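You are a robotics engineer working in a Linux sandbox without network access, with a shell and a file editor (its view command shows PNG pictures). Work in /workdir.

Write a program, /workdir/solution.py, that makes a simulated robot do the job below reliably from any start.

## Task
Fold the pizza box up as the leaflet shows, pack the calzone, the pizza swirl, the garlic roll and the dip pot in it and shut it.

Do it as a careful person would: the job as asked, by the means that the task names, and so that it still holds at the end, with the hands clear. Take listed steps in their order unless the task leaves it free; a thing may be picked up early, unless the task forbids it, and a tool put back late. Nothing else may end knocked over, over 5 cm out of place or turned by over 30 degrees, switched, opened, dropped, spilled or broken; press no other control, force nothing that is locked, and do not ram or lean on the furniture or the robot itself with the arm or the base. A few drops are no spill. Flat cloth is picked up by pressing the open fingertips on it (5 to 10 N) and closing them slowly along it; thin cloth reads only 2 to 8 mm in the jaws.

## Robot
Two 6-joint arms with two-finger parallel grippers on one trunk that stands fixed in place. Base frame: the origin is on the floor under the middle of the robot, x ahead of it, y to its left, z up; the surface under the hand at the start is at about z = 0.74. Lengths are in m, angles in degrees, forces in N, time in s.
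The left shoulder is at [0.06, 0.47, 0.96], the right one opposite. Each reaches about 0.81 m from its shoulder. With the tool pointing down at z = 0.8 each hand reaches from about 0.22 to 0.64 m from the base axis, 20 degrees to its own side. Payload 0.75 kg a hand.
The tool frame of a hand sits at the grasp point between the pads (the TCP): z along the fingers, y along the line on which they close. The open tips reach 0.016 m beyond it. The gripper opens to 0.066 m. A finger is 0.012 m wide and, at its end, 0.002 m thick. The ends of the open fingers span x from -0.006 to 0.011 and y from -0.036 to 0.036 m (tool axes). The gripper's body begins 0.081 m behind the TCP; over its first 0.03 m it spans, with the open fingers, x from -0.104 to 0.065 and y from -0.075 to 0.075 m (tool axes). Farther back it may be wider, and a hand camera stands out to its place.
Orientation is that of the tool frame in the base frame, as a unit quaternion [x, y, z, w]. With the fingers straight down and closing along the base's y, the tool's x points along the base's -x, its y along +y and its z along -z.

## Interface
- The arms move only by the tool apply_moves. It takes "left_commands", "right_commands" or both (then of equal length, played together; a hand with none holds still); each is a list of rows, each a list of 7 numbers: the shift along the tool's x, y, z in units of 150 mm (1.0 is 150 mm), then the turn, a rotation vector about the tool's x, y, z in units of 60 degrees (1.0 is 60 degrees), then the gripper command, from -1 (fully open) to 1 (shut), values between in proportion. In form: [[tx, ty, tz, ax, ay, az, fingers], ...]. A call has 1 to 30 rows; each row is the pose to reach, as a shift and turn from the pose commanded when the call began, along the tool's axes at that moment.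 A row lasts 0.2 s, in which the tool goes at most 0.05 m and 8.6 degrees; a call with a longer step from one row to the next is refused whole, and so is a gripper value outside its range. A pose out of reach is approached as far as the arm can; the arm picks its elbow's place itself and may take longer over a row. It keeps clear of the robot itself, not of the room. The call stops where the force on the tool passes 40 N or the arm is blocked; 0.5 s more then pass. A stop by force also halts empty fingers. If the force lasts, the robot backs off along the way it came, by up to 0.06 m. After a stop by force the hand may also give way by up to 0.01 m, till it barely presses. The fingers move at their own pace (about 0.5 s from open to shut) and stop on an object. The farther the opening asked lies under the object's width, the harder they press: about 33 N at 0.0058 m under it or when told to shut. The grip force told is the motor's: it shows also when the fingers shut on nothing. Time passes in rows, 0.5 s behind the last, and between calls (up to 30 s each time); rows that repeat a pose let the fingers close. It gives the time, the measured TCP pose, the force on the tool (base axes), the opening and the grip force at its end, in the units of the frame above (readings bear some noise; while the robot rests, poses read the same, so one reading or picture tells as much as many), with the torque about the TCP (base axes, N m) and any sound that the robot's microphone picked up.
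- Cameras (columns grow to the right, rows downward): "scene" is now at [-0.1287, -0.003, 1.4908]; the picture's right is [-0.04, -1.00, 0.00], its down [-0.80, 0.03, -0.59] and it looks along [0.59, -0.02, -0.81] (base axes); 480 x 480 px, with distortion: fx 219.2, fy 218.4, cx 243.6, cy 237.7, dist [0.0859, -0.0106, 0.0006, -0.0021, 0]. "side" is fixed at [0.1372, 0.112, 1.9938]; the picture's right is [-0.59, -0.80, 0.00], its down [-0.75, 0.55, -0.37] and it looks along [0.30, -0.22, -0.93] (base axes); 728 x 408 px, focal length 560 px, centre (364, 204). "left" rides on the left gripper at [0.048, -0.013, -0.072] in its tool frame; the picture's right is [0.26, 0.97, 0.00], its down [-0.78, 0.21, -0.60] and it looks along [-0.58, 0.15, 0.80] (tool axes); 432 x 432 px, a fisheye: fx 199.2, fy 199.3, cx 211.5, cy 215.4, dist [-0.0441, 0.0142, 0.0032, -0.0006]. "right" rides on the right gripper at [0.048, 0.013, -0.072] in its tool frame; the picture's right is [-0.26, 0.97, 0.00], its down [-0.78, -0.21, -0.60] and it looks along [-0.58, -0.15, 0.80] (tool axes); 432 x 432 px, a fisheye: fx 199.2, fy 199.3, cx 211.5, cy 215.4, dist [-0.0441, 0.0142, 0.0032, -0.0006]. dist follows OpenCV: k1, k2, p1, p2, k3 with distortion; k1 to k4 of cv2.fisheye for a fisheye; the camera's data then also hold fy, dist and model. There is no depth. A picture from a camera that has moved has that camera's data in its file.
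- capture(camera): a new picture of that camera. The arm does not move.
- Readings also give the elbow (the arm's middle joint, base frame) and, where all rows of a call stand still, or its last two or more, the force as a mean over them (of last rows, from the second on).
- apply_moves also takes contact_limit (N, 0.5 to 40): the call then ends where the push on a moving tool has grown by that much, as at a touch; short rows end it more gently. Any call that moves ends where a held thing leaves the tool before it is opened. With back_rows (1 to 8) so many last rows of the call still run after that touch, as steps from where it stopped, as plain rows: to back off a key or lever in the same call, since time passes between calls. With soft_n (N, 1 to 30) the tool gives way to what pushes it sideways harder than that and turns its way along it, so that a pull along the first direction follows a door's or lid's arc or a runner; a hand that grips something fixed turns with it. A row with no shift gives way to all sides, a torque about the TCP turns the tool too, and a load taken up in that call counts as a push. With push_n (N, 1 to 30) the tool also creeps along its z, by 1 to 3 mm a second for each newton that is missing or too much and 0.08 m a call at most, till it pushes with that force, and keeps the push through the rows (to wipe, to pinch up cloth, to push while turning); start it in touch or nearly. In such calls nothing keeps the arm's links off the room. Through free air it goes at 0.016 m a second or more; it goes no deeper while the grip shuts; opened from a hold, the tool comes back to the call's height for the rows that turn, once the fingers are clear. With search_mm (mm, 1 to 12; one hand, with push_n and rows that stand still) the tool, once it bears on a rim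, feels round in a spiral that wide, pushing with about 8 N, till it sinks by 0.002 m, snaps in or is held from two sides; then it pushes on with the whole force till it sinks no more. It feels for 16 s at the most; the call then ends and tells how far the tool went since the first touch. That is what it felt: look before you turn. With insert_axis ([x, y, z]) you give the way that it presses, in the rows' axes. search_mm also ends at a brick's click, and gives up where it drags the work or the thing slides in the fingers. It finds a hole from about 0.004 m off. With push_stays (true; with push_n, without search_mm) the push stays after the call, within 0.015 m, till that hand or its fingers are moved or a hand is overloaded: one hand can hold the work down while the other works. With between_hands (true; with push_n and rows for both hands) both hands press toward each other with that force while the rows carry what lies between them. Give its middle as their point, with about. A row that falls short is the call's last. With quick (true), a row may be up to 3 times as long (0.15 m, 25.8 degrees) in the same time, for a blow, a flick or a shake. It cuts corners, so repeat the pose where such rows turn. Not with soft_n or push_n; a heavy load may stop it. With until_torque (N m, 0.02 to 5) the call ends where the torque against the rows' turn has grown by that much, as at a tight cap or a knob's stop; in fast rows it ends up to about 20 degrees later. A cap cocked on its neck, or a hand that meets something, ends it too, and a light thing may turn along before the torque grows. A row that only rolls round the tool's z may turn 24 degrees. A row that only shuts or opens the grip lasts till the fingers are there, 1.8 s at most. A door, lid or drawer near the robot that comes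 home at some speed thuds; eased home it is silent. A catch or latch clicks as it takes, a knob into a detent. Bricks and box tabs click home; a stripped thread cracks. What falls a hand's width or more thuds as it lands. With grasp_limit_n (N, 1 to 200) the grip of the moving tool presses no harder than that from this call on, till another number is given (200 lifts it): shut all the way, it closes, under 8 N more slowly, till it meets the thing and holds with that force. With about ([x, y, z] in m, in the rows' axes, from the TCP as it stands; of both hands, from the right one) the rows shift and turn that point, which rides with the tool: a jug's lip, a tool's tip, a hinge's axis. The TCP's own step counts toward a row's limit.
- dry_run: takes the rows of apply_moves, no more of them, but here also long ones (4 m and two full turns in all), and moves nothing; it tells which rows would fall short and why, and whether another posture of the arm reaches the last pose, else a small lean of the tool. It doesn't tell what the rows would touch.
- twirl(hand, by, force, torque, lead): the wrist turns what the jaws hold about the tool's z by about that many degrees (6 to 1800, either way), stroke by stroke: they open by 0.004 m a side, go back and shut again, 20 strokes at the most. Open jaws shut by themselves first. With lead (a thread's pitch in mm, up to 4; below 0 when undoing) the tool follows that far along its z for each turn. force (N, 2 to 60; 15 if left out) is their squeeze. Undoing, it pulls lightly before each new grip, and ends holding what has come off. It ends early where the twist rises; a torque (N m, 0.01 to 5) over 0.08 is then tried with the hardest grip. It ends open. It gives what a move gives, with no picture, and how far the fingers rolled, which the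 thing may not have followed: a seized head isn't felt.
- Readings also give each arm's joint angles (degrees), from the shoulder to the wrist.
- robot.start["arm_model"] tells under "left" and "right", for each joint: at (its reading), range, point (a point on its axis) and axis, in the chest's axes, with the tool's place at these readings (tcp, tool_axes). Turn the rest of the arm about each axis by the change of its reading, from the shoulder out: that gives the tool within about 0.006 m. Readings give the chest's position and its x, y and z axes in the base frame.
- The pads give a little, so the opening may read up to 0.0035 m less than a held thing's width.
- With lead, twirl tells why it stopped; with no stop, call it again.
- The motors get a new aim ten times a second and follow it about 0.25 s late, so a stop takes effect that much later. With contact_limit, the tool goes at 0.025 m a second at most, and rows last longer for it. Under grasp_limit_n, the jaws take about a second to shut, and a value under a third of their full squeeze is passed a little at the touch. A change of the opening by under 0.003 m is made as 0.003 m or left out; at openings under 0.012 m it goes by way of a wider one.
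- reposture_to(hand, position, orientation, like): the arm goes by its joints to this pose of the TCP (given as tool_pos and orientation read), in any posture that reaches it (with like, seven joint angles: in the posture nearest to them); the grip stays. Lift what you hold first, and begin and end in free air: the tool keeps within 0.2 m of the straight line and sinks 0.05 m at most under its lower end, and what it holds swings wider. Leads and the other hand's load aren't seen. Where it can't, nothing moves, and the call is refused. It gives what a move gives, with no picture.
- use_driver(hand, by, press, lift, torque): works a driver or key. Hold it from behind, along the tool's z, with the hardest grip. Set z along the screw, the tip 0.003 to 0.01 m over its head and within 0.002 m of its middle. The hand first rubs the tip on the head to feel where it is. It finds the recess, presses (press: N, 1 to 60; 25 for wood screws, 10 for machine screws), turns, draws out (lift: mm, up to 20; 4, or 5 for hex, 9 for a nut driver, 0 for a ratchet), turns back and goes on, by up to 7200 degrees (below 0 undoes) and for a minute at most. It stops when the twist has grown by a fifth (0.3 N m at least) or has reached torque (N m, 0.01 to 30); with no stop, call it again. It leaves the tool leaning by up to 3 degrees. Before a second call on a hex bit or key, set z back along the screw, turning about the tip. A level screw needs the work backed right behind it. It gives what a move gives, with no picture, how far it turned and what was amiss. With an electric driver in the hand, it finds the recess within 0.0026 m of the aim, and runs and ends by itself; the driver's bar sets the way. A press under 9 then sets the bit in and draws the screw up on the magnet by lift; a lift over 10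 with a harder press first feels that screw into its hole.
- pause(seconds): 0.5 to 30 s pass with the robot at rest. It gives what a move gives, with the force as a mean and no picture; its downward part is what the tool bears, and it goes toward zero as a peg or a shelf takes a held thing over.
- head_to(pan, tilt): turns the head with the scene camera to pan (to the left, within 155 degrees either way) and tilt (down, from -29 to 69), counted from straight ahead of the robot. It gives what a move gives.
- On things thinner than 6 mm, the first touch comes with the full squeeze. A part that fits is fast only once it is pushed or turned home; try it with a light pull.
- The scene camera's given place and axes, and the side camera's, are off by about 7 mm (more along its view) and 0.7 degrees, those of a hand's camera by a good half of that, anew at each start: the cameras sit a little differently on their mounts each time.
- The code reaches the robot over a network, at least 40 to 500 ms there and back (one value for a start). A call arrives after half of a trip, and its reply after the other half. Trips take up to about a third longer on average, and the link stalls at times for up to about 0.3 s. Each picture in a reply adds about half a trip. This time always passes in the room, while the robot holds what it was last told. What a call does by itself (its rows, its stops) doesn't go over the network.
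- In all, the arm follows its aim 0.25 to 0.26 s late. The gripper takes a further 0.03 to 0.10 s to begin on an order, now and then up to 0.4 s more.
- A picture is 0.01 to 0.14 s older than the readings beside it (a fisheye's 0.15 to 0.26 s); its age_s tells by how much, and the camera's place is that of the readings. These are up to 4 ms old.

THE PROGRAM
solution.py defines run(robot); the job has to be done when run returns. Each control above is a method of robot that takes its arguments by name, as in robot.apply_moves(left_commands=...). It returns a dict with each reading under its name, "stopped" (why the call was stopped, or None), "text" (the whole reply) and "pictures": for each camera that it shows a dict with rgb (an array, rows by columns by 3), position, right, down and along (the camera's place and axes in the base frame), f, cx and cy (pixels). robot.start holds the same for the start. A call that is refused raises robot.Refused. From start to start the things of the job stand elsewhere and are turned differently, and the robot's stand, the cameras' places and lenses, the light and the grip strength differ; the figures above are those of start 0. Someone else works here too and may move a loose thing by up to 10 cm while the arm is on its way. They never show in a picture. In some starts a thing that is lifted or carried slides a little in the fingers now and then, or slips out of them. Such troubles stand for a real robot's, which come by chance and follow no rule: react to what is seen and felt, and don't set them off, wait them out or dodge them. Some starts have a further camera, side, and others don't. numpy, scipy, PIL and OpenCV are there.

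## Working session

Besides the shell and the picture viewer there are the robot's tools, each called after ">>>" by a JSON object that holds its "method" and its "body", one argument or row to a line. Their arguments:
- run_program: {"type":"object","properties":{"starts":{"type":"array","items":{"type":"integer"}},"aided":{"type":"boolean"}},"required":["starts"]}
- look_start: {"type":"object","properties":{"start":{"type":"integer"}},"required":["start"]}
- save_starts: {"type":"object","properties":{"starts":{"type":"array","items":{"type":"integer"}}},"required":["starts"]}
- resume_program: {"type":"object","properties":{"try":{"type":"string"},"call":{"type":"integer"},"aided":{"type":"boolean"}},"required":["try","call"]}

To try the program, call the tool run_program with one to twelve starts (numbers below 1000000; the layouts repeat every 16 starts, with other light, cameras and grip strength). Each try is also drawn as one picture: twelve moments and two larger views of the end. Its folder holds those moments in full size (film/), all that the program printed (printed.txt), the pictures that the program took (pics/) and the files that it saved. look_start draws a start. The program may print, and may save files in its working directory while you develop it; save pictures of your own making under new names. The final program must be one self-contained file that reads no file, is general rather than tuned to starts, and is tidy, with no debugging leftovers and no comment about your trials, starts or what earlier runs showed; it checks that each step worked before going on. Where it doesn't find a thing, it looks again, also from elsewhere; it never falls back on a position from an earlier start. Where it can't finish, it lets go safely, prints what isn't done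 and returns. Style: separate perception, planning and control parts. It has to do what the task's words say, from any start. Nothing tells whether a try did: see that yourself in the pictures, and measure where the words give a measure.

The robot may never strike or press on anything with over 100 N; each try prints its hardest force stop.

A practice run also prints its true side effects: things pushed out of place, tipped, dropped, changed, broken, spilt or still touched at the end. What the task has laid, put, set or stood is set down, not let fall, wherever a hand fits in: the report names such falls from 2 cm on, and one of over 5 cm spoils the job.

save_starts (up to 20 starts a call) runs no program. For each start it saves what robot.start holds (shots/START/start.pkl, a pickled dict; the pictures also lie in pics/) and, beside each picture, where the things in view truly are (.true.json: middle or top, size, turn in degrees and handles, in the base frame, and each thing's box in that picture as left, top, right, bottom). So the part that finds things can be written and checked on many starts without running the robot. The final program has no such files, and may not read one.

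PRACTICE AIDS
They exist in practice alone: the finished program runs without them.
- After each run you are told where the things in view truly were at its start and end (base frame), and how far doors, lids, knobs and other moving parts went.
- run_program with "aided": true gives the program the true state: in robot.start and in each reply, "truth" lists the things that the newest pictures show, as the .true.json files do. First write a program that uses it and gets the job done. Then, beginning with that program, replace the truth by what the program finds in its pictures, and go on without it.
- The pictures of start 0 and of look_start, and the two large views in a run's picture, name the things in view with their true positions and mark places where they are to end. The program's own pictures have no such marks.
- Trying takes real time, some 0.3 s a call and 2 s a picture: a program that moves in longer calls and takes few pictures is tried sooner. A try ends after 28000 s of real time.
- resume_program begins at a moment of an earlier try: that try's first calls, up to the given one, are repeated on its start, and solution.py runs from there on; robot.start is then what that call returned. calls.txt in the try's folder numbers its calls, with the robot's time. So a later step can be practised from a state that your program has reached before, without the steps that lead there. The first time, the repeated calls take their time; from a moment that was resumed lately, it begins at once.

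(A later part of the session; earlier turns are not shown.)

```bash
cd /workdir; sed -n 285,335p src/job.py; cat src/vision.py
```

```text
    def overfold(self, name, seconds):
        arm = self.right
        self.approach(arm, Straddle, name, [])
        goal = self.better_place([(Overfold, name)], held=True) or self.box
        plan = self.planner.manoeuvre(Overfold, name, goal)
        grip = Overfold(self.box, plan.option, name)
        self.travel(arm, grip.hover())
        end = name.split()[0]
        nearby = {f"{end} front ear": (-60, 15), f"{end} back ear": (-60, 15), f"{end} wing": (0, 21)}
        self.box = self.box.loosened({name: (40, 106)} | (nearby if name.endswith("side") else {}))
        self.pinch(grip, plan.DEPTH, -8)
        arm.move(plan.gripping(85, plan.DEPTH))
        self.box = self.box.at(goal.place)
        self.check_pinch()
        arm.move(*plan.way())
        arm.wait(seconds)
        arm.move(*plan.way()[::-1])
        self.box = self.box.folded(**{name: 88}).loosened({name: (61, 106)})
        self.unpinch()

    def prise(self, name):
        """Lever a flap up until the fingers can take it."""
        for enough in [52] * 7 + [44] * 4:
            self.inspect(name)
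            if self.box.angles[name] >= enough:
                return
            self.lever(self.approach(self.right, Lever, name))
        raise Failure(f"the {name} does not come up")

    def fold_up(self, name):
        """Fold a side or a wing so that it stays upright."""
        for enough in (84, 84, 80, 76):
            self.prise(name)
            if self.box.angles[name] >= enough:
                return
            self.overfold(name, 30 if name.endswith("side") else 20)
        raise Failure(f"the {name} does not stay upright")

    def turn_ear(self, name):
        arm = self.right
        for enough in (76, 76, 70, 65):
            work = [(Ear, other) for other in (EARS[:3] if name in EARS[:3] else [name])]
            self.station(work)
            anchor = Ear(self.box, 0, name).hold()
            if not self.left.engaged or norm(anchor.frame.p - self.left.aim.frame.p) > 25:
                self.unhold()
                self.hold(self.approach(self.left, Ear, name, work=work, hover=lambda plan: plan.hold().shifted(Z * 90)).hold(), 10)
            self.box = self.box.loosened({name: (-60, 111)})
            plan = self.approach(arm, Ear, name, [], lambda plan: self.ear_hover(plan, self.ear_roll(plan)))
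            start, roll = self.box.angles[name], self.ear_roll(plan)
            if start >= enough:
from box import *

# ---------------------------------------------------------------------------
# Perception: pictures, and the box's edges in them
# ---------------------------------------------------------------------------

SPACING, DOUBT = 5.0, 0.2


def stated_frame(picture):
    axes = Rotation.from_matrix(np.array([picture[key] for key in ("right", "down", "along")]).T).as_matrix()
    return Frame(axes, 1000 * np.array(picture["position"]))


def nudge(values):
    """A small correction from three shifts and three turns."""
    return Frame(turn(values[3:6]), values[:3])


class View:
    """A picture and its camera's frame: x to the right, y down, z along the line of sight."""

    def __init__(self, picture, frame):
        self.picture, self.frame = picture, frame
        self.rgb = np.asarray(picture["rgb"], np.float32)
        grey = self.rgb.mean(2)
        dark = cv2.morphologyEx(np.uint8(grey < 0.38 * np.percentile(grey, 92)), cv2.MORPH_OPEN, np.ones((5, 5)))
        self.usable = 1.0 - cv2.dilate(dark, np.ones((7, 7)))
        self.shade = np.log(self.rgb @ np.float32([0, 0.35, 0.65]) + 20)
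        self.slopes = {}

    def project(self, points, frame=None):
        frame, lens = frame or self.frame, self.picture
        x, y, z = np.moveaxis((points - frame.p) @ frame.R, -1, 0)
        k = list(lens.get("dist", [])) + [0] * 5
        if lens.get("model") == "fisheye":
            radius = np.hypot(x, y) + 1e-9
            angle = np.minimum(np.arctan2(radius, z), 1.7)
            a2 = angle * angle
            scale = angle * (1 + a2 * (k[0] + a2 * (k[1] + a2 * (k[2] + a2 * k[3])))) / radius
            x, y = x * scale, y * scale
        else:
            x, y = x / np.maximum(z, 1), y / np.maximum(z, 1)
            r2 = np.minimum(x * x + y * y, 4)
            scale = 1 + r2 * (k[0] + r2 * (k[1] + r2 * k[4]))
            x, y = (x * scale + 2 * k[2] * x * y + k[3] * (r2 + 2 * x * x),
                    y * scale + 2 * k[3] * x * y + k[2] * (r2 + 2 * y * y))
        return np.stack([lens["f"] * x + lens["cx"], lens.get("fy", lens["f"]) * y + lens["cy"]], -1)

    @staticmethod
    def at(image, pixels):
        """The image's values at a two-dimensional array of pixels; zero outside it."""
        return cv2.remap(image.astype(np.float32, copy=False), pixels.astype(np.float32), None, cv2.INTER_LINEAR)

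    def darkening(self, pixels, normals, blur):
        """How fast the picture darkens along the normals, and how fast it changes across them."""
        if blur not in self.slopes:
            smooth = cv2.GaussianBlur(self.shade, (0, 0), blur)
            self.slopes[blur] = np.dstack([g * self.usable * blur for g in np.gradient(smooth)[::-1]])
        slope = self.at(self.slopes[blur], pixels)
        return (-slope[..., 0] * normals[..., 0] - slope[..., 1] * normals[..., 1],
                np.abs(slope[..., 0] * normals[..., 1] - slope[..., 1] * normals[..., 0]))

    def from_above(self, xs, ys, height=0.0):
        """A level plane as seen in this picture, x along the rows: colours, and where they can be used."""
        pixels = self.project(np.stack(np.meshgrid(xs, ys, [TABLE + height], indexing="ij"), -1)[:, :, 0])
        return self.at(self.rgb, pixels), self.at(self.usable, pixels) > 0.99


def inside(outline, points):
    """Which of the points lie within a polygon."""
    a = np.asarray(outline, float)
    b = np.roll(a, -1, 0)
    x, y = points[..., :1], points[..., 1:2]
    crossing = a[:, 0] + (y - a[:, 1]) * (b[:, 0] - a[:, 0]) / (b[:, 1] - a[:, 1] + 1e-12)
    return (((a[:, 1] > y) != (b[:, 1] > y)) & (x < crossing)).sum(-1) % 2 == 1


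def outline_samples():
    """Points round every panel of the blank: its number, the point, the outward direction and the crease, if on one."""
    samples = []
    for number, (name, panel) in enumerate(PANELS.items()):
        joined = {other: other for other in PANELS if PANELS[other].parent == name}
        joined |= {panel.parent: name} if panel.parent else {}
        corners = np.array(panel.outline, float)
        for a, b in zip(corners, np.roll(corners, -1, 0)):
            count = int(norm(b - a) / SPACING)
            for point in np.linspace(a, b, 2 * count + 1)[1::2]:
                out = unit([b[1] - a[1], a[0] - b[0]])
                out = -out if inside(corners, point + 0.5 * out) else out
                crease = [c for other, c in joined.items() if inside(PANELS[other].outline, point + 0.5 * out)]
                samples.append((number, [*point, 0], [*out, 0], crease[0] if crease else ""))
    return [np.array(column) for column in zip(*samples)]


def placed(box, panels, flat):
    """Where points of the flat blank are now, each on the panel with the given number."""
    frames = box.placements().values()
    R, p = np.array([frame.R for frame in frames]), np.array([frame.p for frame in frames])
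    return np.einsum("nij,nj->ni", R[panels], flat) + p[panels]


class Edges:
    """The edges of a box's known panels that a camera can see.

    Their normals point to the side that should be darker: off a flat panel, into a raised one.
    `either` is the weight of the opposite contrast.
    """

    PANEL, POINT, OUT, CREASE = outline_samples()

    def __init__(self, box, view, without=()):
        frames, names = box.placements(), box.known()
        known = np.isin(list(PANELS), names)
        creases = [name for name in names[1:] if box.angles[name] > 50 and name not in without]
        chosen = known[self.PANEL] & np.isin(self.CREASE, [""] + creases)
        self.panel, self.flat, out, cut = self.PANEL[chosen], self.POINT[chosen], self.OUT[chosen], self.CREASE[chosen] == ""
        eyes = np.array([frame.inverse()(view.frame.p) for frame in frames.values()])
        raised = np.array([frame.R[2, 2] < 0.9 for frame in frames.values()])[self.panel]
        inner = eyes[self.panel, 2] > CARD / 2
        rim = raised & (cut | ~inner) & (((eyes[self.panel] - self.flat) * out).sum(1) > 0)
        self.flat[:, 2] = CARD * (inner != rim)
        self.flat[inner & ~cut] -= CARD / 2 * out[inner & ~cut]
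        self.either = 0.7 * (raised | ~cut)
        darker = np.where(rim[:, None], np.outer(2 * inner - 1, Z), out * (1 - 2 * raised[:, None]))
        points = self.points(box)
        pixels = view.project(points)
        along, inward = (view.project(self.points(box, way)) - pixels for way in (np.cross(out, Z), darker))
        self.scale = np.linalg.norm(along, axis=1)
        normals = along[:, ::-1] * [1, -1] / (self.scale[:, None] + 1e-9)
        self.normals = normals * np.where((normals * inward).sum(1, keepdims=True) < 0, -1, 1)
        seen = self.scale > 0.08
        for number in np.flatnonzero(known):
            frame, outline = frames[list(PANELS)[number]], list(PANELS.values())[number].outline
            start, ends = eyes[number] - Z * CARD / 2, (points - frame.p) @ frame.R - Z * CARD / 2
            behind = np.flatnonzero((start[2] * ends[:, 2] < 0) & (self.panel != number))
            share = start[2] / (start[2] - ends[behind, 2:])
            seen[behind] &= ~inside(outline, start + share * (ends[behind] - start))
        self.keep(seen)

    def keep(self, chosen):
        for key in ("panel", "flat", "either", "normals", "scale"):
            setattr(self, key, getattr(self, key)[chosen])
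        return self

    def points(self, box, offset=0.0):
        return placed(box, self.panel, self.flat + offset)

    def evidence(self, view, pixels, blur, spin=0.0):
        """How far the picture speaks for or against each edge at these pixels (one row per guess)."""
        along, across = view.darkening(pixels, self.normals @ turn(Z * spin)[:2, :2], blur)
        strength = np.maximum(np.maximum(along, -self.either * along) - across, 0)
        return strength / (strength + 0.03) - DOUBT * view.at(view.usable, pixels)

    def shares(self, pixels):
        """Edges that fall on the same line of the picture share its evidence."""
        i, j = cKDTree(pixels).query_pairs(7, output_type="ndarray").T
        apart, normals = pixels[j] - pixels[i], self.normals[i]
        across, along = (apart * normals).sum(1), apart[:, 0] * normals[:, 1] - apart[:, 1] * normals[:, 0]
        same = ((np.abs(across) < 2) & (np.abs(along) < SPACING / 2 * self.scale[i])
                & (np.abs((normals * self.normals[j]).sum(1)) > 0.9))
        return 1 / (1 + np.bincount(np.r_[i[same], j[same]], minlength=len(pixels)))

    def match(self, view, pixels, reach):
        """Where each edge is found within `reach` pixels, and whether it is found at all."""
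        offsets = np.arange(-reach - 0.5, reach + 0.6, 0.5)
        rows = pixels[None] + offsets[:, None, None] * self.normals
        along, across = view.darkening(rows, self.normals, 0.8)
        strength = np.maximum(along, -self.either * along)
        peaks = (strength[1:-1] >= strength[:-2]) & (strength[1:-1] > strength[2:]) & (strength > across)[1:-1]
        merit = peaks * np.minimum(strength[1:-1], 0.08) * np.exp(-(offsets[1:-1, None] / reach) ** 2)
        best, column = 1 + merit.argmax(0), np.arange(len(pixels))
        before, peak, after = (strength[best + i, column] for i in (-1, 0, 1))
        shift = offsets[best] + 0.25 * (before - after) / np.minimum(before - 2 * peak + after, -1e-9)
        found = (merit.max(0) > 0) & (peak > 0.012)
        return pixels + np.where(found, shift, 0)[:, None] * self.normals, found


def solve(residuals, start, spread, rounds=4, centre=None, softness=0.6):
    """Robust Gauss-Newton on pixel residuals, with a prior of the given spread about `centre`."""
    values, spread = np.array(start, float), np.asarray(spread, float)
    centre = np.array(start if centre is None else centre, float)
    for _ in range(rounds):
        errors = residuals(values)
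        J = np.stack([(residuals(values + step) - errors) * 1e3 for step in np.diag(spread) * 1e-3], 1)
        change = np.zeros(len(values))
        for _ in range(6):
            weights = 1 / (1 + ((errors + J @ change) / softness) ** 2)
            change = -np.linalg.solve(J.T @ (J * weights[:, None]) + np.eye(len(values)),
                                      J.T @ (weights * errors) + (values - centre) / spread)
        values = values + change * spread
    return values


def likely_places(box, views, reach, spin, step, count):
    """The box moved to where its edges fit best, within `reach` millimetres and `spin` degrees; the best first."""
    grid = np.arange(-reach, reach + step / 2, step)
    shifts = np.stack(np.meshgrid(grid, grid, [0]), -1).reshape(-1, 1, 3)
    turns = np.linspace(-spin, spin, 1 + 2 * math.ceil(spin / step * 2.5))
    scores, pivot = np.zeros((len(turns), len(shifts))), None
    for view in views:
        edges = Edges(box, view)
        if len(edges.panel):
            edges.keep(slice(None, None, 1 + len(edges.panel) // 300))
            points, blur = edges.points(box), max(1.0, round(0.7 * step * np.median(edges.scale)))
            pivot = np.average(points, 0, edges.scale ** 2) if pivot is None else pivot
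            for i, angle in enumerate(turns):
                pixels = view.project(Frame.about(pivot, Z * angle)(points) + shifts)
                scores[i] += edges.evidence(view, pixels, blur, angle).sum(1)
    if pivot is None:
        return [box]
    cube = scores.reshape(len(turns), len(grid), -1)
    peaks = np.flatnonzero(cube == maximum_filter(cube, 3))
    return [replace(box, frame=(Frame.about(pivot, Z * turns[i]) @ box.frame).shifted(shifts[j, 0]))
            for i, j in zip(*np.unravel_index(peaks[np.argsort(-scores.flat[peaks])[:count]], scores.shape))]


def search_place(box, views, reach, spin, step):
    return likely_places(box, views, reach, spin, step, 1)[0]


def merit(box, views, without=()):
    """How well a box explains the pictures, leaving out the lines of some creases."""
    total = 0.0
    for view in views:
        edges = Edges(box, view, without)
        if len(edges.panel):
            pixels = view.project(edges.points(box))
            total += edges.evidence(view, pixels[None], 1.0)[0] @ edges.shares(pixels)
    return total


def refine(box, views, creases=(), reaches=(3, 2, 1.5)):
    """The box with its place and the named creases fitted to the edges nearby."""
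    def changed(values):
        guess = box.folded(**{name: box.angle(name) + value for name, value in zip(creases, values[3:])})
        return replace(guess, frame=box.frame @ Frame(turn(Z * values[2]), [*values[:2], 0]))

    def residuals(values):
        guess = changed(values)
        return np.concatenate([((view.project(edges.points(guess)) - found) * edges.normals).sum(1)
                               for view, edges, found in matches])

    values = np.zeros(3 + len(creases))
    for reach in reaches:
        matches = [(view, *matched(changed(values), view, reach)) for view in views]
        values = solve(residuals, values, [10, 10, 3] + [2] * len(creases), 2, 0 * values, reach / 3)
    return changed(values)


def matched(box, view, reach):
    """The box's edges that are found in a view, and the pixels where they are."""
    edges = Edges(box, view)
    if not len(edges.panel):
        return edges, np.zeros((0, 2))
    pixels, found = edges.match(view, view.project(edges.points(box)), reach)
    return edges.keep(found), pixels[found]


def support(box, views):
    """How many points of the box's edges are in sight, and the share of them that the pictures confirm."""
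    hits = [np.zeros(0, bool)]
    for view in views:
        edges = Edges(box, view)
        if len(edges.panel):
            pixels = view.project(edges.points(box))
            hits.append(edges.match(view, pixels, 1.5)[1][view.at(view.usable, pixels[None])[0] > 0.99])
    hits = np.concatenate(hits)
    return len(hits), hits.sum() / max(len(hits), 1)


def find_blank(view):
    """The flat blank, wherever it lies in front of the robot."""
    guesses = [search_place(Box(Frame(turn(Z * yaw), [380, -170, TABLE])), [view], 220, 15, 10) for yaw in (-30, 0, 30)]
    fits = [refine(search_place(guess, [view], 12, 4, 3), [view], reaches=(2.5, 1.5)) for guess in guesses]
    return max(fits, key=lambda box: np.prod(support(box, [view])))


def likely_folds(box, views, name, without):
    """The box with one unsure crease at each angle that fits better than its neighbours, and how well."""
    guesses = [box.folded(**{name: angle}) for angle in np.arange(box.unsure[name][0], box.unsure[name][1] + 1, 3)]
    merits = [merit(guess, views, without) - 0.03 * abs(guess.angle(name) - box.angle(name)) for guess in guesses]
    return [(value, guess) for value, top, guess in zip(merits, maximum_filter(merits, 3), guesses) if value == top]


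def track(box, views, wide=False):
    """The box as the pictures show it, with its unsure creases settled, or None."""
    places = [box] + likely_places(box, views, *((120, 24, 8) if wide else (32, 6, 4)), 4)
    places = [refine(search_place(place, views, 6, 2, 1.5), views) for place in places]
    guesses = [max(places, key=lambda place: merit(place, views) - 0.1 * norm(place.place - box.place))]
    without = [part for name in box.unsure for part in (CURL if name == "curl" else [name])]
    for name in sorted(box.unsure, key=lambda name: list(PANELS).index(CURL[0] if name == "curl" else name)):
        folds = [fold for guess in guesses for fold in likely_folds(guess, views, name, without)]
        guesses = [guess for _, guess in sorted(folds, key=lambda fold: -fold[0])[:3]]
    best = max((refine(guess, views, list(box.unsure), (2, 1.5)) for guess in guesses), key=lambda fit: merit(fit, views, without))
    count, share = support(best, views)
    return best if count > 50 and share > 0.62 else None
```

```bash
cd /workdir; cat src/geometry.py src/box.py src/control.py
```

```text
import math
import re
from contextlib import suppress
from dataclasses import dataclass, field, replace
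from functools import partial
from itertools import product

import cv2
import numpy as np
from scipy.ndimage import maximum_filter
from scipy.spatial import cKDTree
from scipy.spatial.transform import Rotation

# ---------------------------------------------------------------------------
# Geometry. Lengths are in millimetres, angles in degrees, forces in newtons.
# ---------------------------------------------------------------------------

X, Y, Z = np.eye(3)
TABLE = 740.0


class Failure(Exception):
    """A step that could not be completed."""


def sin(angle):
    return math.sin(math.radians(angle))


def cos(angle):
    return math.cos(math.radians(angle))


def atan2(y, x):
    return math.degrees(math.atan2(y, x))


def norm(vector):
    return float(np.linalg.norm(vector))


def unit(vector):
    return np.asarray(vector, float) / norm(vector)


def turn(vector):
    """Rotation matrix of a rotation vector."""
    angle = math.sqrt(vector[0] ** 2 + vector[1] ** 2 + vector[2] ** 2)
    if angle < 1e-12:
        return np.eye(3)
    x, y, z = vector[0] / angle, vector[1] / angle, vector[2] / angle
    cross = np.array([[0, -z, y], [z, 0, -x], [-y, x, 0]])
    return np.eye(3) + sin(angle) * cross + (1 - cos(angle)) * cross @ cross


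def turn_vector(matrix):
    return Rotation.from_matrix(matrix).as_rotvec(degrees=True)


class Frame:
    """A rigid placement: axes as the columns of R, origin p."""

    def __init__(self, R=None, p=None):
        self.R = np.eye(3) if R is None else np.asarray(R, float)
        self.p = np.zeros(3) if p is None else np.asarray(p, float)

    def __matmul__(self, other):
        return Frame(self.R @ other.R, self.R @ other.p + self.p)

    def __call__(self, points):
        return np.asarray(points, float) @ self.R.T + self.p

    def inverse(self):
        return Frame(self.R.T, -self.R.T @ self.p)

    def shifted(self, shift):
        return Frame(self.R, self.p + shift)

    @property
    def yaw(self):
        return atan2(self.R[1, 0], self.R[0, 0])

    @staticmethod
    def about(point, vector):
        R = turn(vector)
        return Frame(R, point - R @ point)


UPPER_ARM, FOREARM, WRIST = 306.0, 300.0, 200.0


def link_slopes(away):
    """The slopes in radians of the upper arm and the forearm, for wrists at these offsets from the shoulder."""
    distance = np.linalg.norm(away, axis=-1)
    return [np.arcsin(away[..., 2] / distance)
            + sign * np.arccos(np.clip((distance ** 2 + own ** 2 - other ** 2) / (2 * own * distance), -1, 1))
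            for sign, own, other in ((1, UPPER_ARM, FOREARM), (-1, FOREARM, UPPER_ARM))]


class Kinematics:
    """Forward and inverse kinematics of one arm."""

    JOINTS = [0, 1, 3, 4, 5, 6]

    def __init__(self, model, chest):
        self.at = np.array(model["at"])[self.JOINTS]
        self.limits = np.array(model["range"])[self.JOINTS]
        self.points = chest(1000 * np.array(model["point"])[self.JOINTS])
        self.axes = np.array([unit(a) for a in np.array(model["axis"])[self.JOINTS]]) @ chest.R.T
        axes = Rotation.from_matrix(np.array(model["tool_axes"]).T).as_matrix()
        self.tool = chest @ Frame(axes, 1000 * np.array(model["tcp"]))

    def chain(self, q):
        """The tool's frame, and each joint's place and axis."""
        frame, points, axes = Frame(), [], []
        for point, axis, angle in zip(self.points, self.axes, q - self.at):
            points.append(frame(point))
            axes.append(frame.R @ axis)
            frame = frame @ Frame.about(point, axis * angle)
        return frame @ self.tool, np.array(points), np.array(axes)

    def forward(self, q):
        return self.chain(q)[0]

    def jacobian(self, q):
        """The tool's frame and its change per radian of each joint (metres, radians)."""
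        tool, points, axes = self.chain(q)
        return tool, np.vstack([np.cross(axes, (tool.p - points) / 1000).T, axes.T])

    def inverse(self, goal, q):
        """Joint angles near q for this tool frame, and whether they reach it."""
        for _ in range(40):
            tool, J = self.jacobian(q)
            error = np.r_[(goal.p - tool.p) / 1000, np.radians(turn_vector(goal.R @ tool.R.T))]
            if norm(error) < 2e-6:
                break
            step = np.linalg.solve(J.T @ J + 1e-6 * np.eye(6), J.T @ error)
            step *= min(1, 0.3 / np.abs(step).max())
            q = np.clip(q + np.degrees(step), *self.limits.T)
        return q, norm(error) < 5e-4
from geometry import *

# ---------------------------------------------------------------------------
# The box. Its frame has its origin on the table under the middle of the base,
# x towards the far side wall and y towards the front wall.
# ---------------------------------------------------------------------------

CARD = 3.0
CURL = ("wall top", "inner wall")


def mirrored(outline):
    return [(-x, y) for x, y in outline][::-1]


def symmetric(half):
    return half + mirrored(half)


@dataclass
class Panel:
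    """A panel of the flat blank: where it hinges, which way and how far it extends, its outline."""

    parent: str | None
    hinge: tuple
    outward: tuple
    length: float
    outline: list


def blank_panels():
    side = [(91.5, -93), (139.6, -93), (139.6, 93), (91.5, 93)]
    front_ear = [(94.3, 93), (138.2, 93), (138.2, 133), (128, 152), (94.3, 152)]
    back_ear = [(94.3, -147), (128, -147), (138.2, -129), (138.2, -93), (94.3, -93)]
    wing = [(86.2, -321), (126, -306), (126, -193), (120, -178), (112, -166), (103, -156.5), (94, -151), (86.2, -149)]
    inner = [(87.5, 151.3), (87, 198.5), (67, 198.5), (66, 201.2), (35, 201.2), (34, 198.5)]
    panels = {
        "base": Panel(None, (0, 0), (1, 0), 0, symmetric([(91.5, -96.5), (91.5, 96.5)])),
        "front wall": Panel("base", (0, 96.5), (0, 1), 48.2, symmetric([(92.5, 96.5), (92.5, 144.7)])),
        "wall top": Panel("front wall", (0, 144.7), (0, 1), 6.6, symmetric([(89, 144.7), (89, 151.3)])),
        "inner wall": Panel("wall top", (0, 151.3), (0, 1), 47.2, symmetric(inner)),
        "back wall": Panel("base", (0, -96.5), (0, -1), 47.5, symmetric([(91.5, -144), (91.5, -96.5)])),
        "lid": Panel("back wall", (0, -144), (0, -1), 184, symmetric([(86.2, -328), (86.2, -144)])),
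        "flap": Panel("lid", (0, -328), (0, -1), 39, symmetric([(69, -367), (81, -328)])),
    }
    for end, s, shape in (("far", 1, list), ("near", -1, mirrored)):
        panels[f"{end} side"] = Panel("base", (s * 91.5, 0), (s, 0), 48.1, shape(side))
        panels[f"{end} front ear"] = Panel(f"{end} side", (s * 116, 93), (0, 1), 59, shape(front_ear))
        panels[f"{end} back ear"] = Panel(f"{end} side", (s * 116, -93), (0, -1), 54, shape(back_ear))
        panels[f"{end} wing"] = Panel("lid", (s * 86.2, -250), (s, 0), 39.8, shape(wing))
    return panels


PANELS = blank_panels()


@dataclass
class Box:
    """Where the box is and how far each crease is folded; `unsure` holds the span of each angle that has to be seen again."""

    frame: Frame
    angles: dict = field(default_factory=lambda: {name: 0.0 for name in PANELS if name != "base"})
    unsure: dict = field(default_factory=dict)

    def placements(self):
        """For each panel, the frame that carries points of the flat blank to their present places."""
        frames = {"base": self.frame}
        for name, panel in PANELS.items():
            if panel.parent:
                axis = np.array([panel.outward[1], -panel.outward[0], 0.0])
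                frames[name] = frames[panel.parent] @ Frame.about(np.array([*panel.hinge, CARD / 2]), axis * self.angles[name])
        return frames

    def crease(self, name):
        """Frame in the middle of a crease: x along the unfolded panel, z off its parent's inner face."""
        panel = PANELS[name]
        outward = np.array([*panel.outward, 0.0])
        local = Frame(np.c_[outward, np.cross(Z, outward), Z], [*panel.hinge, CARD / 2])
        return self.placements()[panel.parent] @ local

    def folded(self, **angles):
        """The box with these angles known; the curl is that of the wall top and the inner wall alike."""
        angles = {name.replace("_", " "): angle for name, angle in angles.items()}
        angles |= dict.fromkeys(CURL, angles.pop("curl")) if "curl" in angles else {}
        settled = set(angles) | ({"curl"} if CURL[0] in angles else set())
        return Box(self.frame, self.angles | angles, {name: span for name, span in self.unsure.items() if name not in settled})

    def loosened(self, spans):
        return replace(self, unsure=self.unsure | spans)

    def angle(self, name):
        return np.mean([self.angles[part] for part in CURL]) if name == "curl" else self.angles[name]

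    def known(self):
        """The panels that hang on no unsure crease."""
        names = ["base"]
        for name, panel in PANELS.items():
            if panel.parent in names and ("curl" if name in CURL else name) not in self.unsure:
                names.append(name)
        return names

    @property
    def yaw(self):
        return self.frame.yaw

    @property
    def place(self):
        return np.array([*self.frame.p[:2], self.yaw])

    def at(self, place):
        return replace(self, frame=Frame(turn(Z * place[2]), [*place[:2], TABLE]))
from plans import *

# ---------------------------------------------------------------------------
# Control: the arms
# ---------------------------------------------------------------------------

JOINT_STIFFNESS = np.array([58, 345, 295, 13, 48, 10.0])
JOINT_FRICTION = np.array([0.25, 0.15, 0.37, 0.3, 0.22, 0.3])


class Arm:
    """One arm, in true coordinates.

    `zero` holds the calibrated errors of the joint readings. Commands lead the wanted joint angles
    by the friction lag of each joint and by the give that the wanted wrench causes.
    """

    def __init__(self, robot, name):
        self.robot, self.name, self.reply = robot, name, robot.start
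        chest = Frame(np.array(robot.start["chest axes"]).T, 1000 * np.array(robot.start["chest position"]))
        self.kin = Kinematics(robot.start["arm_model"][name], Frame(p=chest.p))
        self.shoulder = self.kin.points[1]
        self.zero, self.mount = np.zeros(6), Frame()
        self.seat = self.reading.inverse() @ stated_frame(robot.start["pictures"][name])
        self.sag = np.array([0, -0.35, 0, 0, 0, 0])
        self.engaged, self.adrift, self.clicks = False, False, 0
        self.restart(self.width)

    def restart(self, width, commanded=None):
        """Go on from the measured pose, which after a stop is also the commanded one."""
        self.commanded = commanded or self.reading
        self.wanted = self.joints
        self.lead = np.zeros(6)
        self.aim = Aim(self.frame, width)

    def calibrate(self, zero, mount):
        self.zero, self.mount = zero, mount
        self.aim = replace(self.aim, frame=self.kin.forward(self.wanted + zero))

    def call(self, control, **arguments):
        self.reply = getattr(self.robot, control)(**arguments)
        self.clicks += str(self.reply.get("heard")).count("click")

    def sensed(self, key):
        return self.reply[f"{self.name}_{key}"]

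    @property
    def reading(self):
        return Frame(Rotation.from_quat(self.sensed("orientation")).as_matrix(),
                     1000 * np.array(self.sensed("tool_pos")))

    @property
    def joints(self):
        return self.kin.inverse(self.reading, np.array(self.sensed("joint angles"))[Kinematics.JOINTS])[0]

    @property
    def frame(self):
        return self.kin.forward(self.joints + self.zero)

    @property
    def width(self):
        return 1000 * self.sensed("grip_width")

    @property
    def force(self):
        return np.array(self.reply.get(f"{self.name}_mean force", self.sensed("ft_force")))

    @property
    def load(self):
        """For each joint, its load relative to the usual one; only the shoulder's varies much."""
        tool, points, _ = self.kin.chain(self.wanted)
        levers = np.hypot(*(np.array([points[2], points[4], tool.p]) - self.shoulder)[:, :2].T)
        return np.array([1, levers @ [0.75, 0.85, 0.4] / 610, 1, 1, 1, 1])

    @property
    def lag(self):
        """How far each joint stays behind its command when falling and when rising."""
        load = self.load
        return self.sag * load + np.outer([-1, 1], JOINT_FRICTION + [0, 0.48 * load[1], 0, 0, 0, 0])

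    def tip(self, side=0):
        return self.frame(fingertip(side, self.width))

    def solve(self, path, q=None):
        """The aims and joint readings along a path, closer where a joint turns fast; None if the arm cannot follow."""
        q = (self.wanted if q is None else q) + self.zero
        aims, angles, ahead = [replace(self.aim, frame=self.kin.forward(q))], [], path[::-1]
        while ahead:
            following, reached = self.kin.inverse(ahead[-1].frame, q)
            if reached and np.abs(following - q).max() < 20:
                q = following
                aims.append(ahead.pop())
                angles.append(q - self.zero)
                continue
            between = aims[-1].way_to(ahead[-1], 0.5, 0.15)
            if len(between) < 2:
                return None
            ahead.append(between[len(between) // 2 - 1])
        return aims[1:], angles

    def posture(self, frame):
        """The joint readings for a tool frame with the elbow up and the wrist bent down, or None."""
        away = frame(-WRIST * Z) - self.shoulder
        upper, forearm = np.degrees(link_slopes(away))
        q = np.array([atan2(away[1], away[0]) * self.kin.axes[0][2], 78.8 - upper, 11.2 + upper - forearm, 0, 0, 0])
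        pitch = np.cross(self.kin.forward(q).R[:, 2], frame.R[:, 2])
        for joint, column, wanted in ((3, 1, pitch), (4, 2, frame.R[:, 2]), (5, 1, frame.R[:, 1])):
            tool, _, axes = self.kin.chain(q)
            q[joint] = atan2(np.cross(tool.R[:, column], wanted) @ axes[joint], tool.R[:, column] @ wanted)
        q, reached = self.kin.inverse(frame, q)
        return q - self.zero if reached else None

    def flight(self, aim, start):
        """The aims and joint readings on a way joint by joint, no lower or farther ahead than its ends; None if out of reach."""
        goal, first = self.posture(aim.frame), self.kin.forward(start + self.zero)
        if goal is None:
            return None
        shares = np.linspace(0, 1, 2 + int(max(np.abs(goal - start).max() / 7, norm(aim.frame.p - first.p) / 40)))[1:]
        angles = [start + (goal - start) * s for s in shares]
        for i, q in enumerate(angles):
            frame = self.kin.forward(q + self.zero)
            shift = (X * min(0, max(aim.frame.p[0], first.p[0]) + 20 - frame.p[0])
                     + Z * max(0, min(aim.frame.p[2], first.p[2]) - frame.p[2]))
            if norm(shift) > 5:
                angles[i] = self.kin.inverse(frame.shifted(shift), q + self.zero)[0] - self.zero
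        return [Aim(self.kin.forward(q + self.zero), aim.width) for q in angles], angles

    def fly(self, aim):
        flight = self.flight(aim, self.wanted)
        if flight is None:
            raise Failure(f"the {self.name} arm cannot reach {np.round(aim.frame.p)}")
        self.play(*flight, 0)

    def move(self, *aims, step=25, swing=6, hold=1, **options):
        """Go through the aims on straight lines."""
        path = []
        for aim in aims:
            path += (path[-1] if path else self.aim).way_to(aim, step, swing)
        way = self.solve(path)
        if way is None:
            raise Failure(f"the {self.name} arm cannot reach {np.round(aims[-1].frame.p)}")
        self.play(*way, hold, **options)

    def reach(self, *aims, **options):
        """Move to a point in free air and get there exactly."""
        self.move(*aims, **options)
        self.learn()
        self.settle()

    def grip(self, width, rows=4, **options):
        self.move(replace(self.aim, width=width), hold=rows, **options)

    def wait(self, seconds):
        self.call("pause", seconds=seconds)

    def play(self, path, angles, hold, **options):
        rows, self.travel = [], np.zeros(6)
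        for aim, q in zip(path, angles):
            change, self.wanted = q - self.wanted, q
            self.travel = np.where(change * self.travel < 0, 0, self.travel) + change
            lag = np.where(change < 0, *self.lag)
            self.lead = self.lead + np.clip(np.abs(change) / 0.15, 0, 1) * (lag - self.lead)
            rows.append(self.row(aim))
        self.aim = path[-1]
        self.send(rows + rows[-1:] * hold, **options)

    def row(self, aim):
        give = np.degrees(self.kin.jacobian(self.wanted + self.zero)[1].T @ aim.wrench / JOINT_STIFFNESS)
        return Aim(self.kin.forward(self.wanted + self.lead + give), aim.width)

    def send(self, rows, **options):
        """Play commands. A stop for a thing that left the fingers is passed over: holds are checked by the opening."""
        stops = 0
        while rows:
            steps = []
            for row in rows:
                steps += (steps[-1] if steps else Aim(self.commanded, row.width)).way_to(row, 48, 8.3)
            batch, rows, back = steps[:30], steps[30:], self.commanded.inverse()
            commands = [[*(back @ row.frame).p / 150, *turn_vector((back @ row.frame).R) / 60,
                         float(np.clip(1 - 2 * row.width / OPEN, -1, 1))] for row in batch]
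            self.call("apply_moves", **{f"{self.name}_commands": commands}, **options)
            self.commanded, stop = batch[-1].frame, self.reply["stopped"] or ""
            slip = re.search(r"row (\d+).*held thing left", stop)
            short = re.search(r"as far as the arm can: row (\d+)", self.reply["text"])
            if slip and stops < 4:
                self.commanded, rows, stops = self.reading, batch[min(int(slip[1]), len(batch)) - 1:] + rows, stops + 1
            elif stop:
                self.restart(batch[-1].width)
                raise Failure(f"the {self.name} arm {stop}")
            elif short:
                self.commanded, self.adrift = batch[min(int(short[1]), len(batch)) - 1].frame, True
                if norm(self.commanded.p - (batch + rows)[-1].frame.p) > 8:
                    self.restart(batch[-1].width, self.commanded)
                    raise Failure(f"the {self.name} arm fell short")
                return

    def realign(self):
        """After a row that fell short, make the robot's commanded pose the one that is kept here."""
        if self.adrift:
            with suppress(self.robot.Refused):
                self.call("reposture_to", hand=self.name, position=list(self.commanded.p / 1000),
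                          orientation=list(Rotation.from_matrix(self.commanded.R).as_quat()), like=list(self.sensed("joint angles")))
                self.adrift = False

    def learn(self):
        """Learn the joints' sag from a move through free air."""
        surprise = self.lead + self.wanted - self.joints - np.where(self.travel < 0, *self.lag)
        self.sag += 0.4 * surprise / self.load * ((np.abs(self.travel) > 0.3) & (np.abs(surprise) < 2))
        self.travel = np.zeros(6)

    def settle(self, tries=2, tolerance=0.8):
        """Nudge the joints that fell short."""
        for _ in range(tries):
            frame = self.frame
            if norm(frame.p - self.aim.frame.p) < tolerance and norm(turn_vector(frame.R @ self.aim.frame.R.T)) < 0.4:
                break
            short = self.wanted - self.joints
            lead = self.lead + short
            lead = np.where(short > 0, np.maximum(lead, self.lag[1]), np.minimum(lead, self.lag[0]))
            self.lead = self.lead + np.clip(np.abs(short) / 0.15, 0, 1) * (lead - self.lead)
            self.send([self.row(self.aim)] * 2)

    def rest(self):
        """Take the lead out of the command, so that the arm does not creep on while it stands."""
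        self.lead = self.lag.mean(0)
        self.send([self.row(self.aim)])

    def shoot(self):
        """A picture from the hand's camera, taken at rest."""
        self.wait(0.5)
        picture = self.robot.capture(camera=self.name)["pictures"][self.name]
        return Shot(picture, self.kin, self.kin.inverse(stated_frame(picture) @ self.seat.inverse(), self.joints)[0], self.seat)

    def view(self):
        shot = self.shoot()
        return View(shot.picture, shot.frame(self.zero, self.mount))
```

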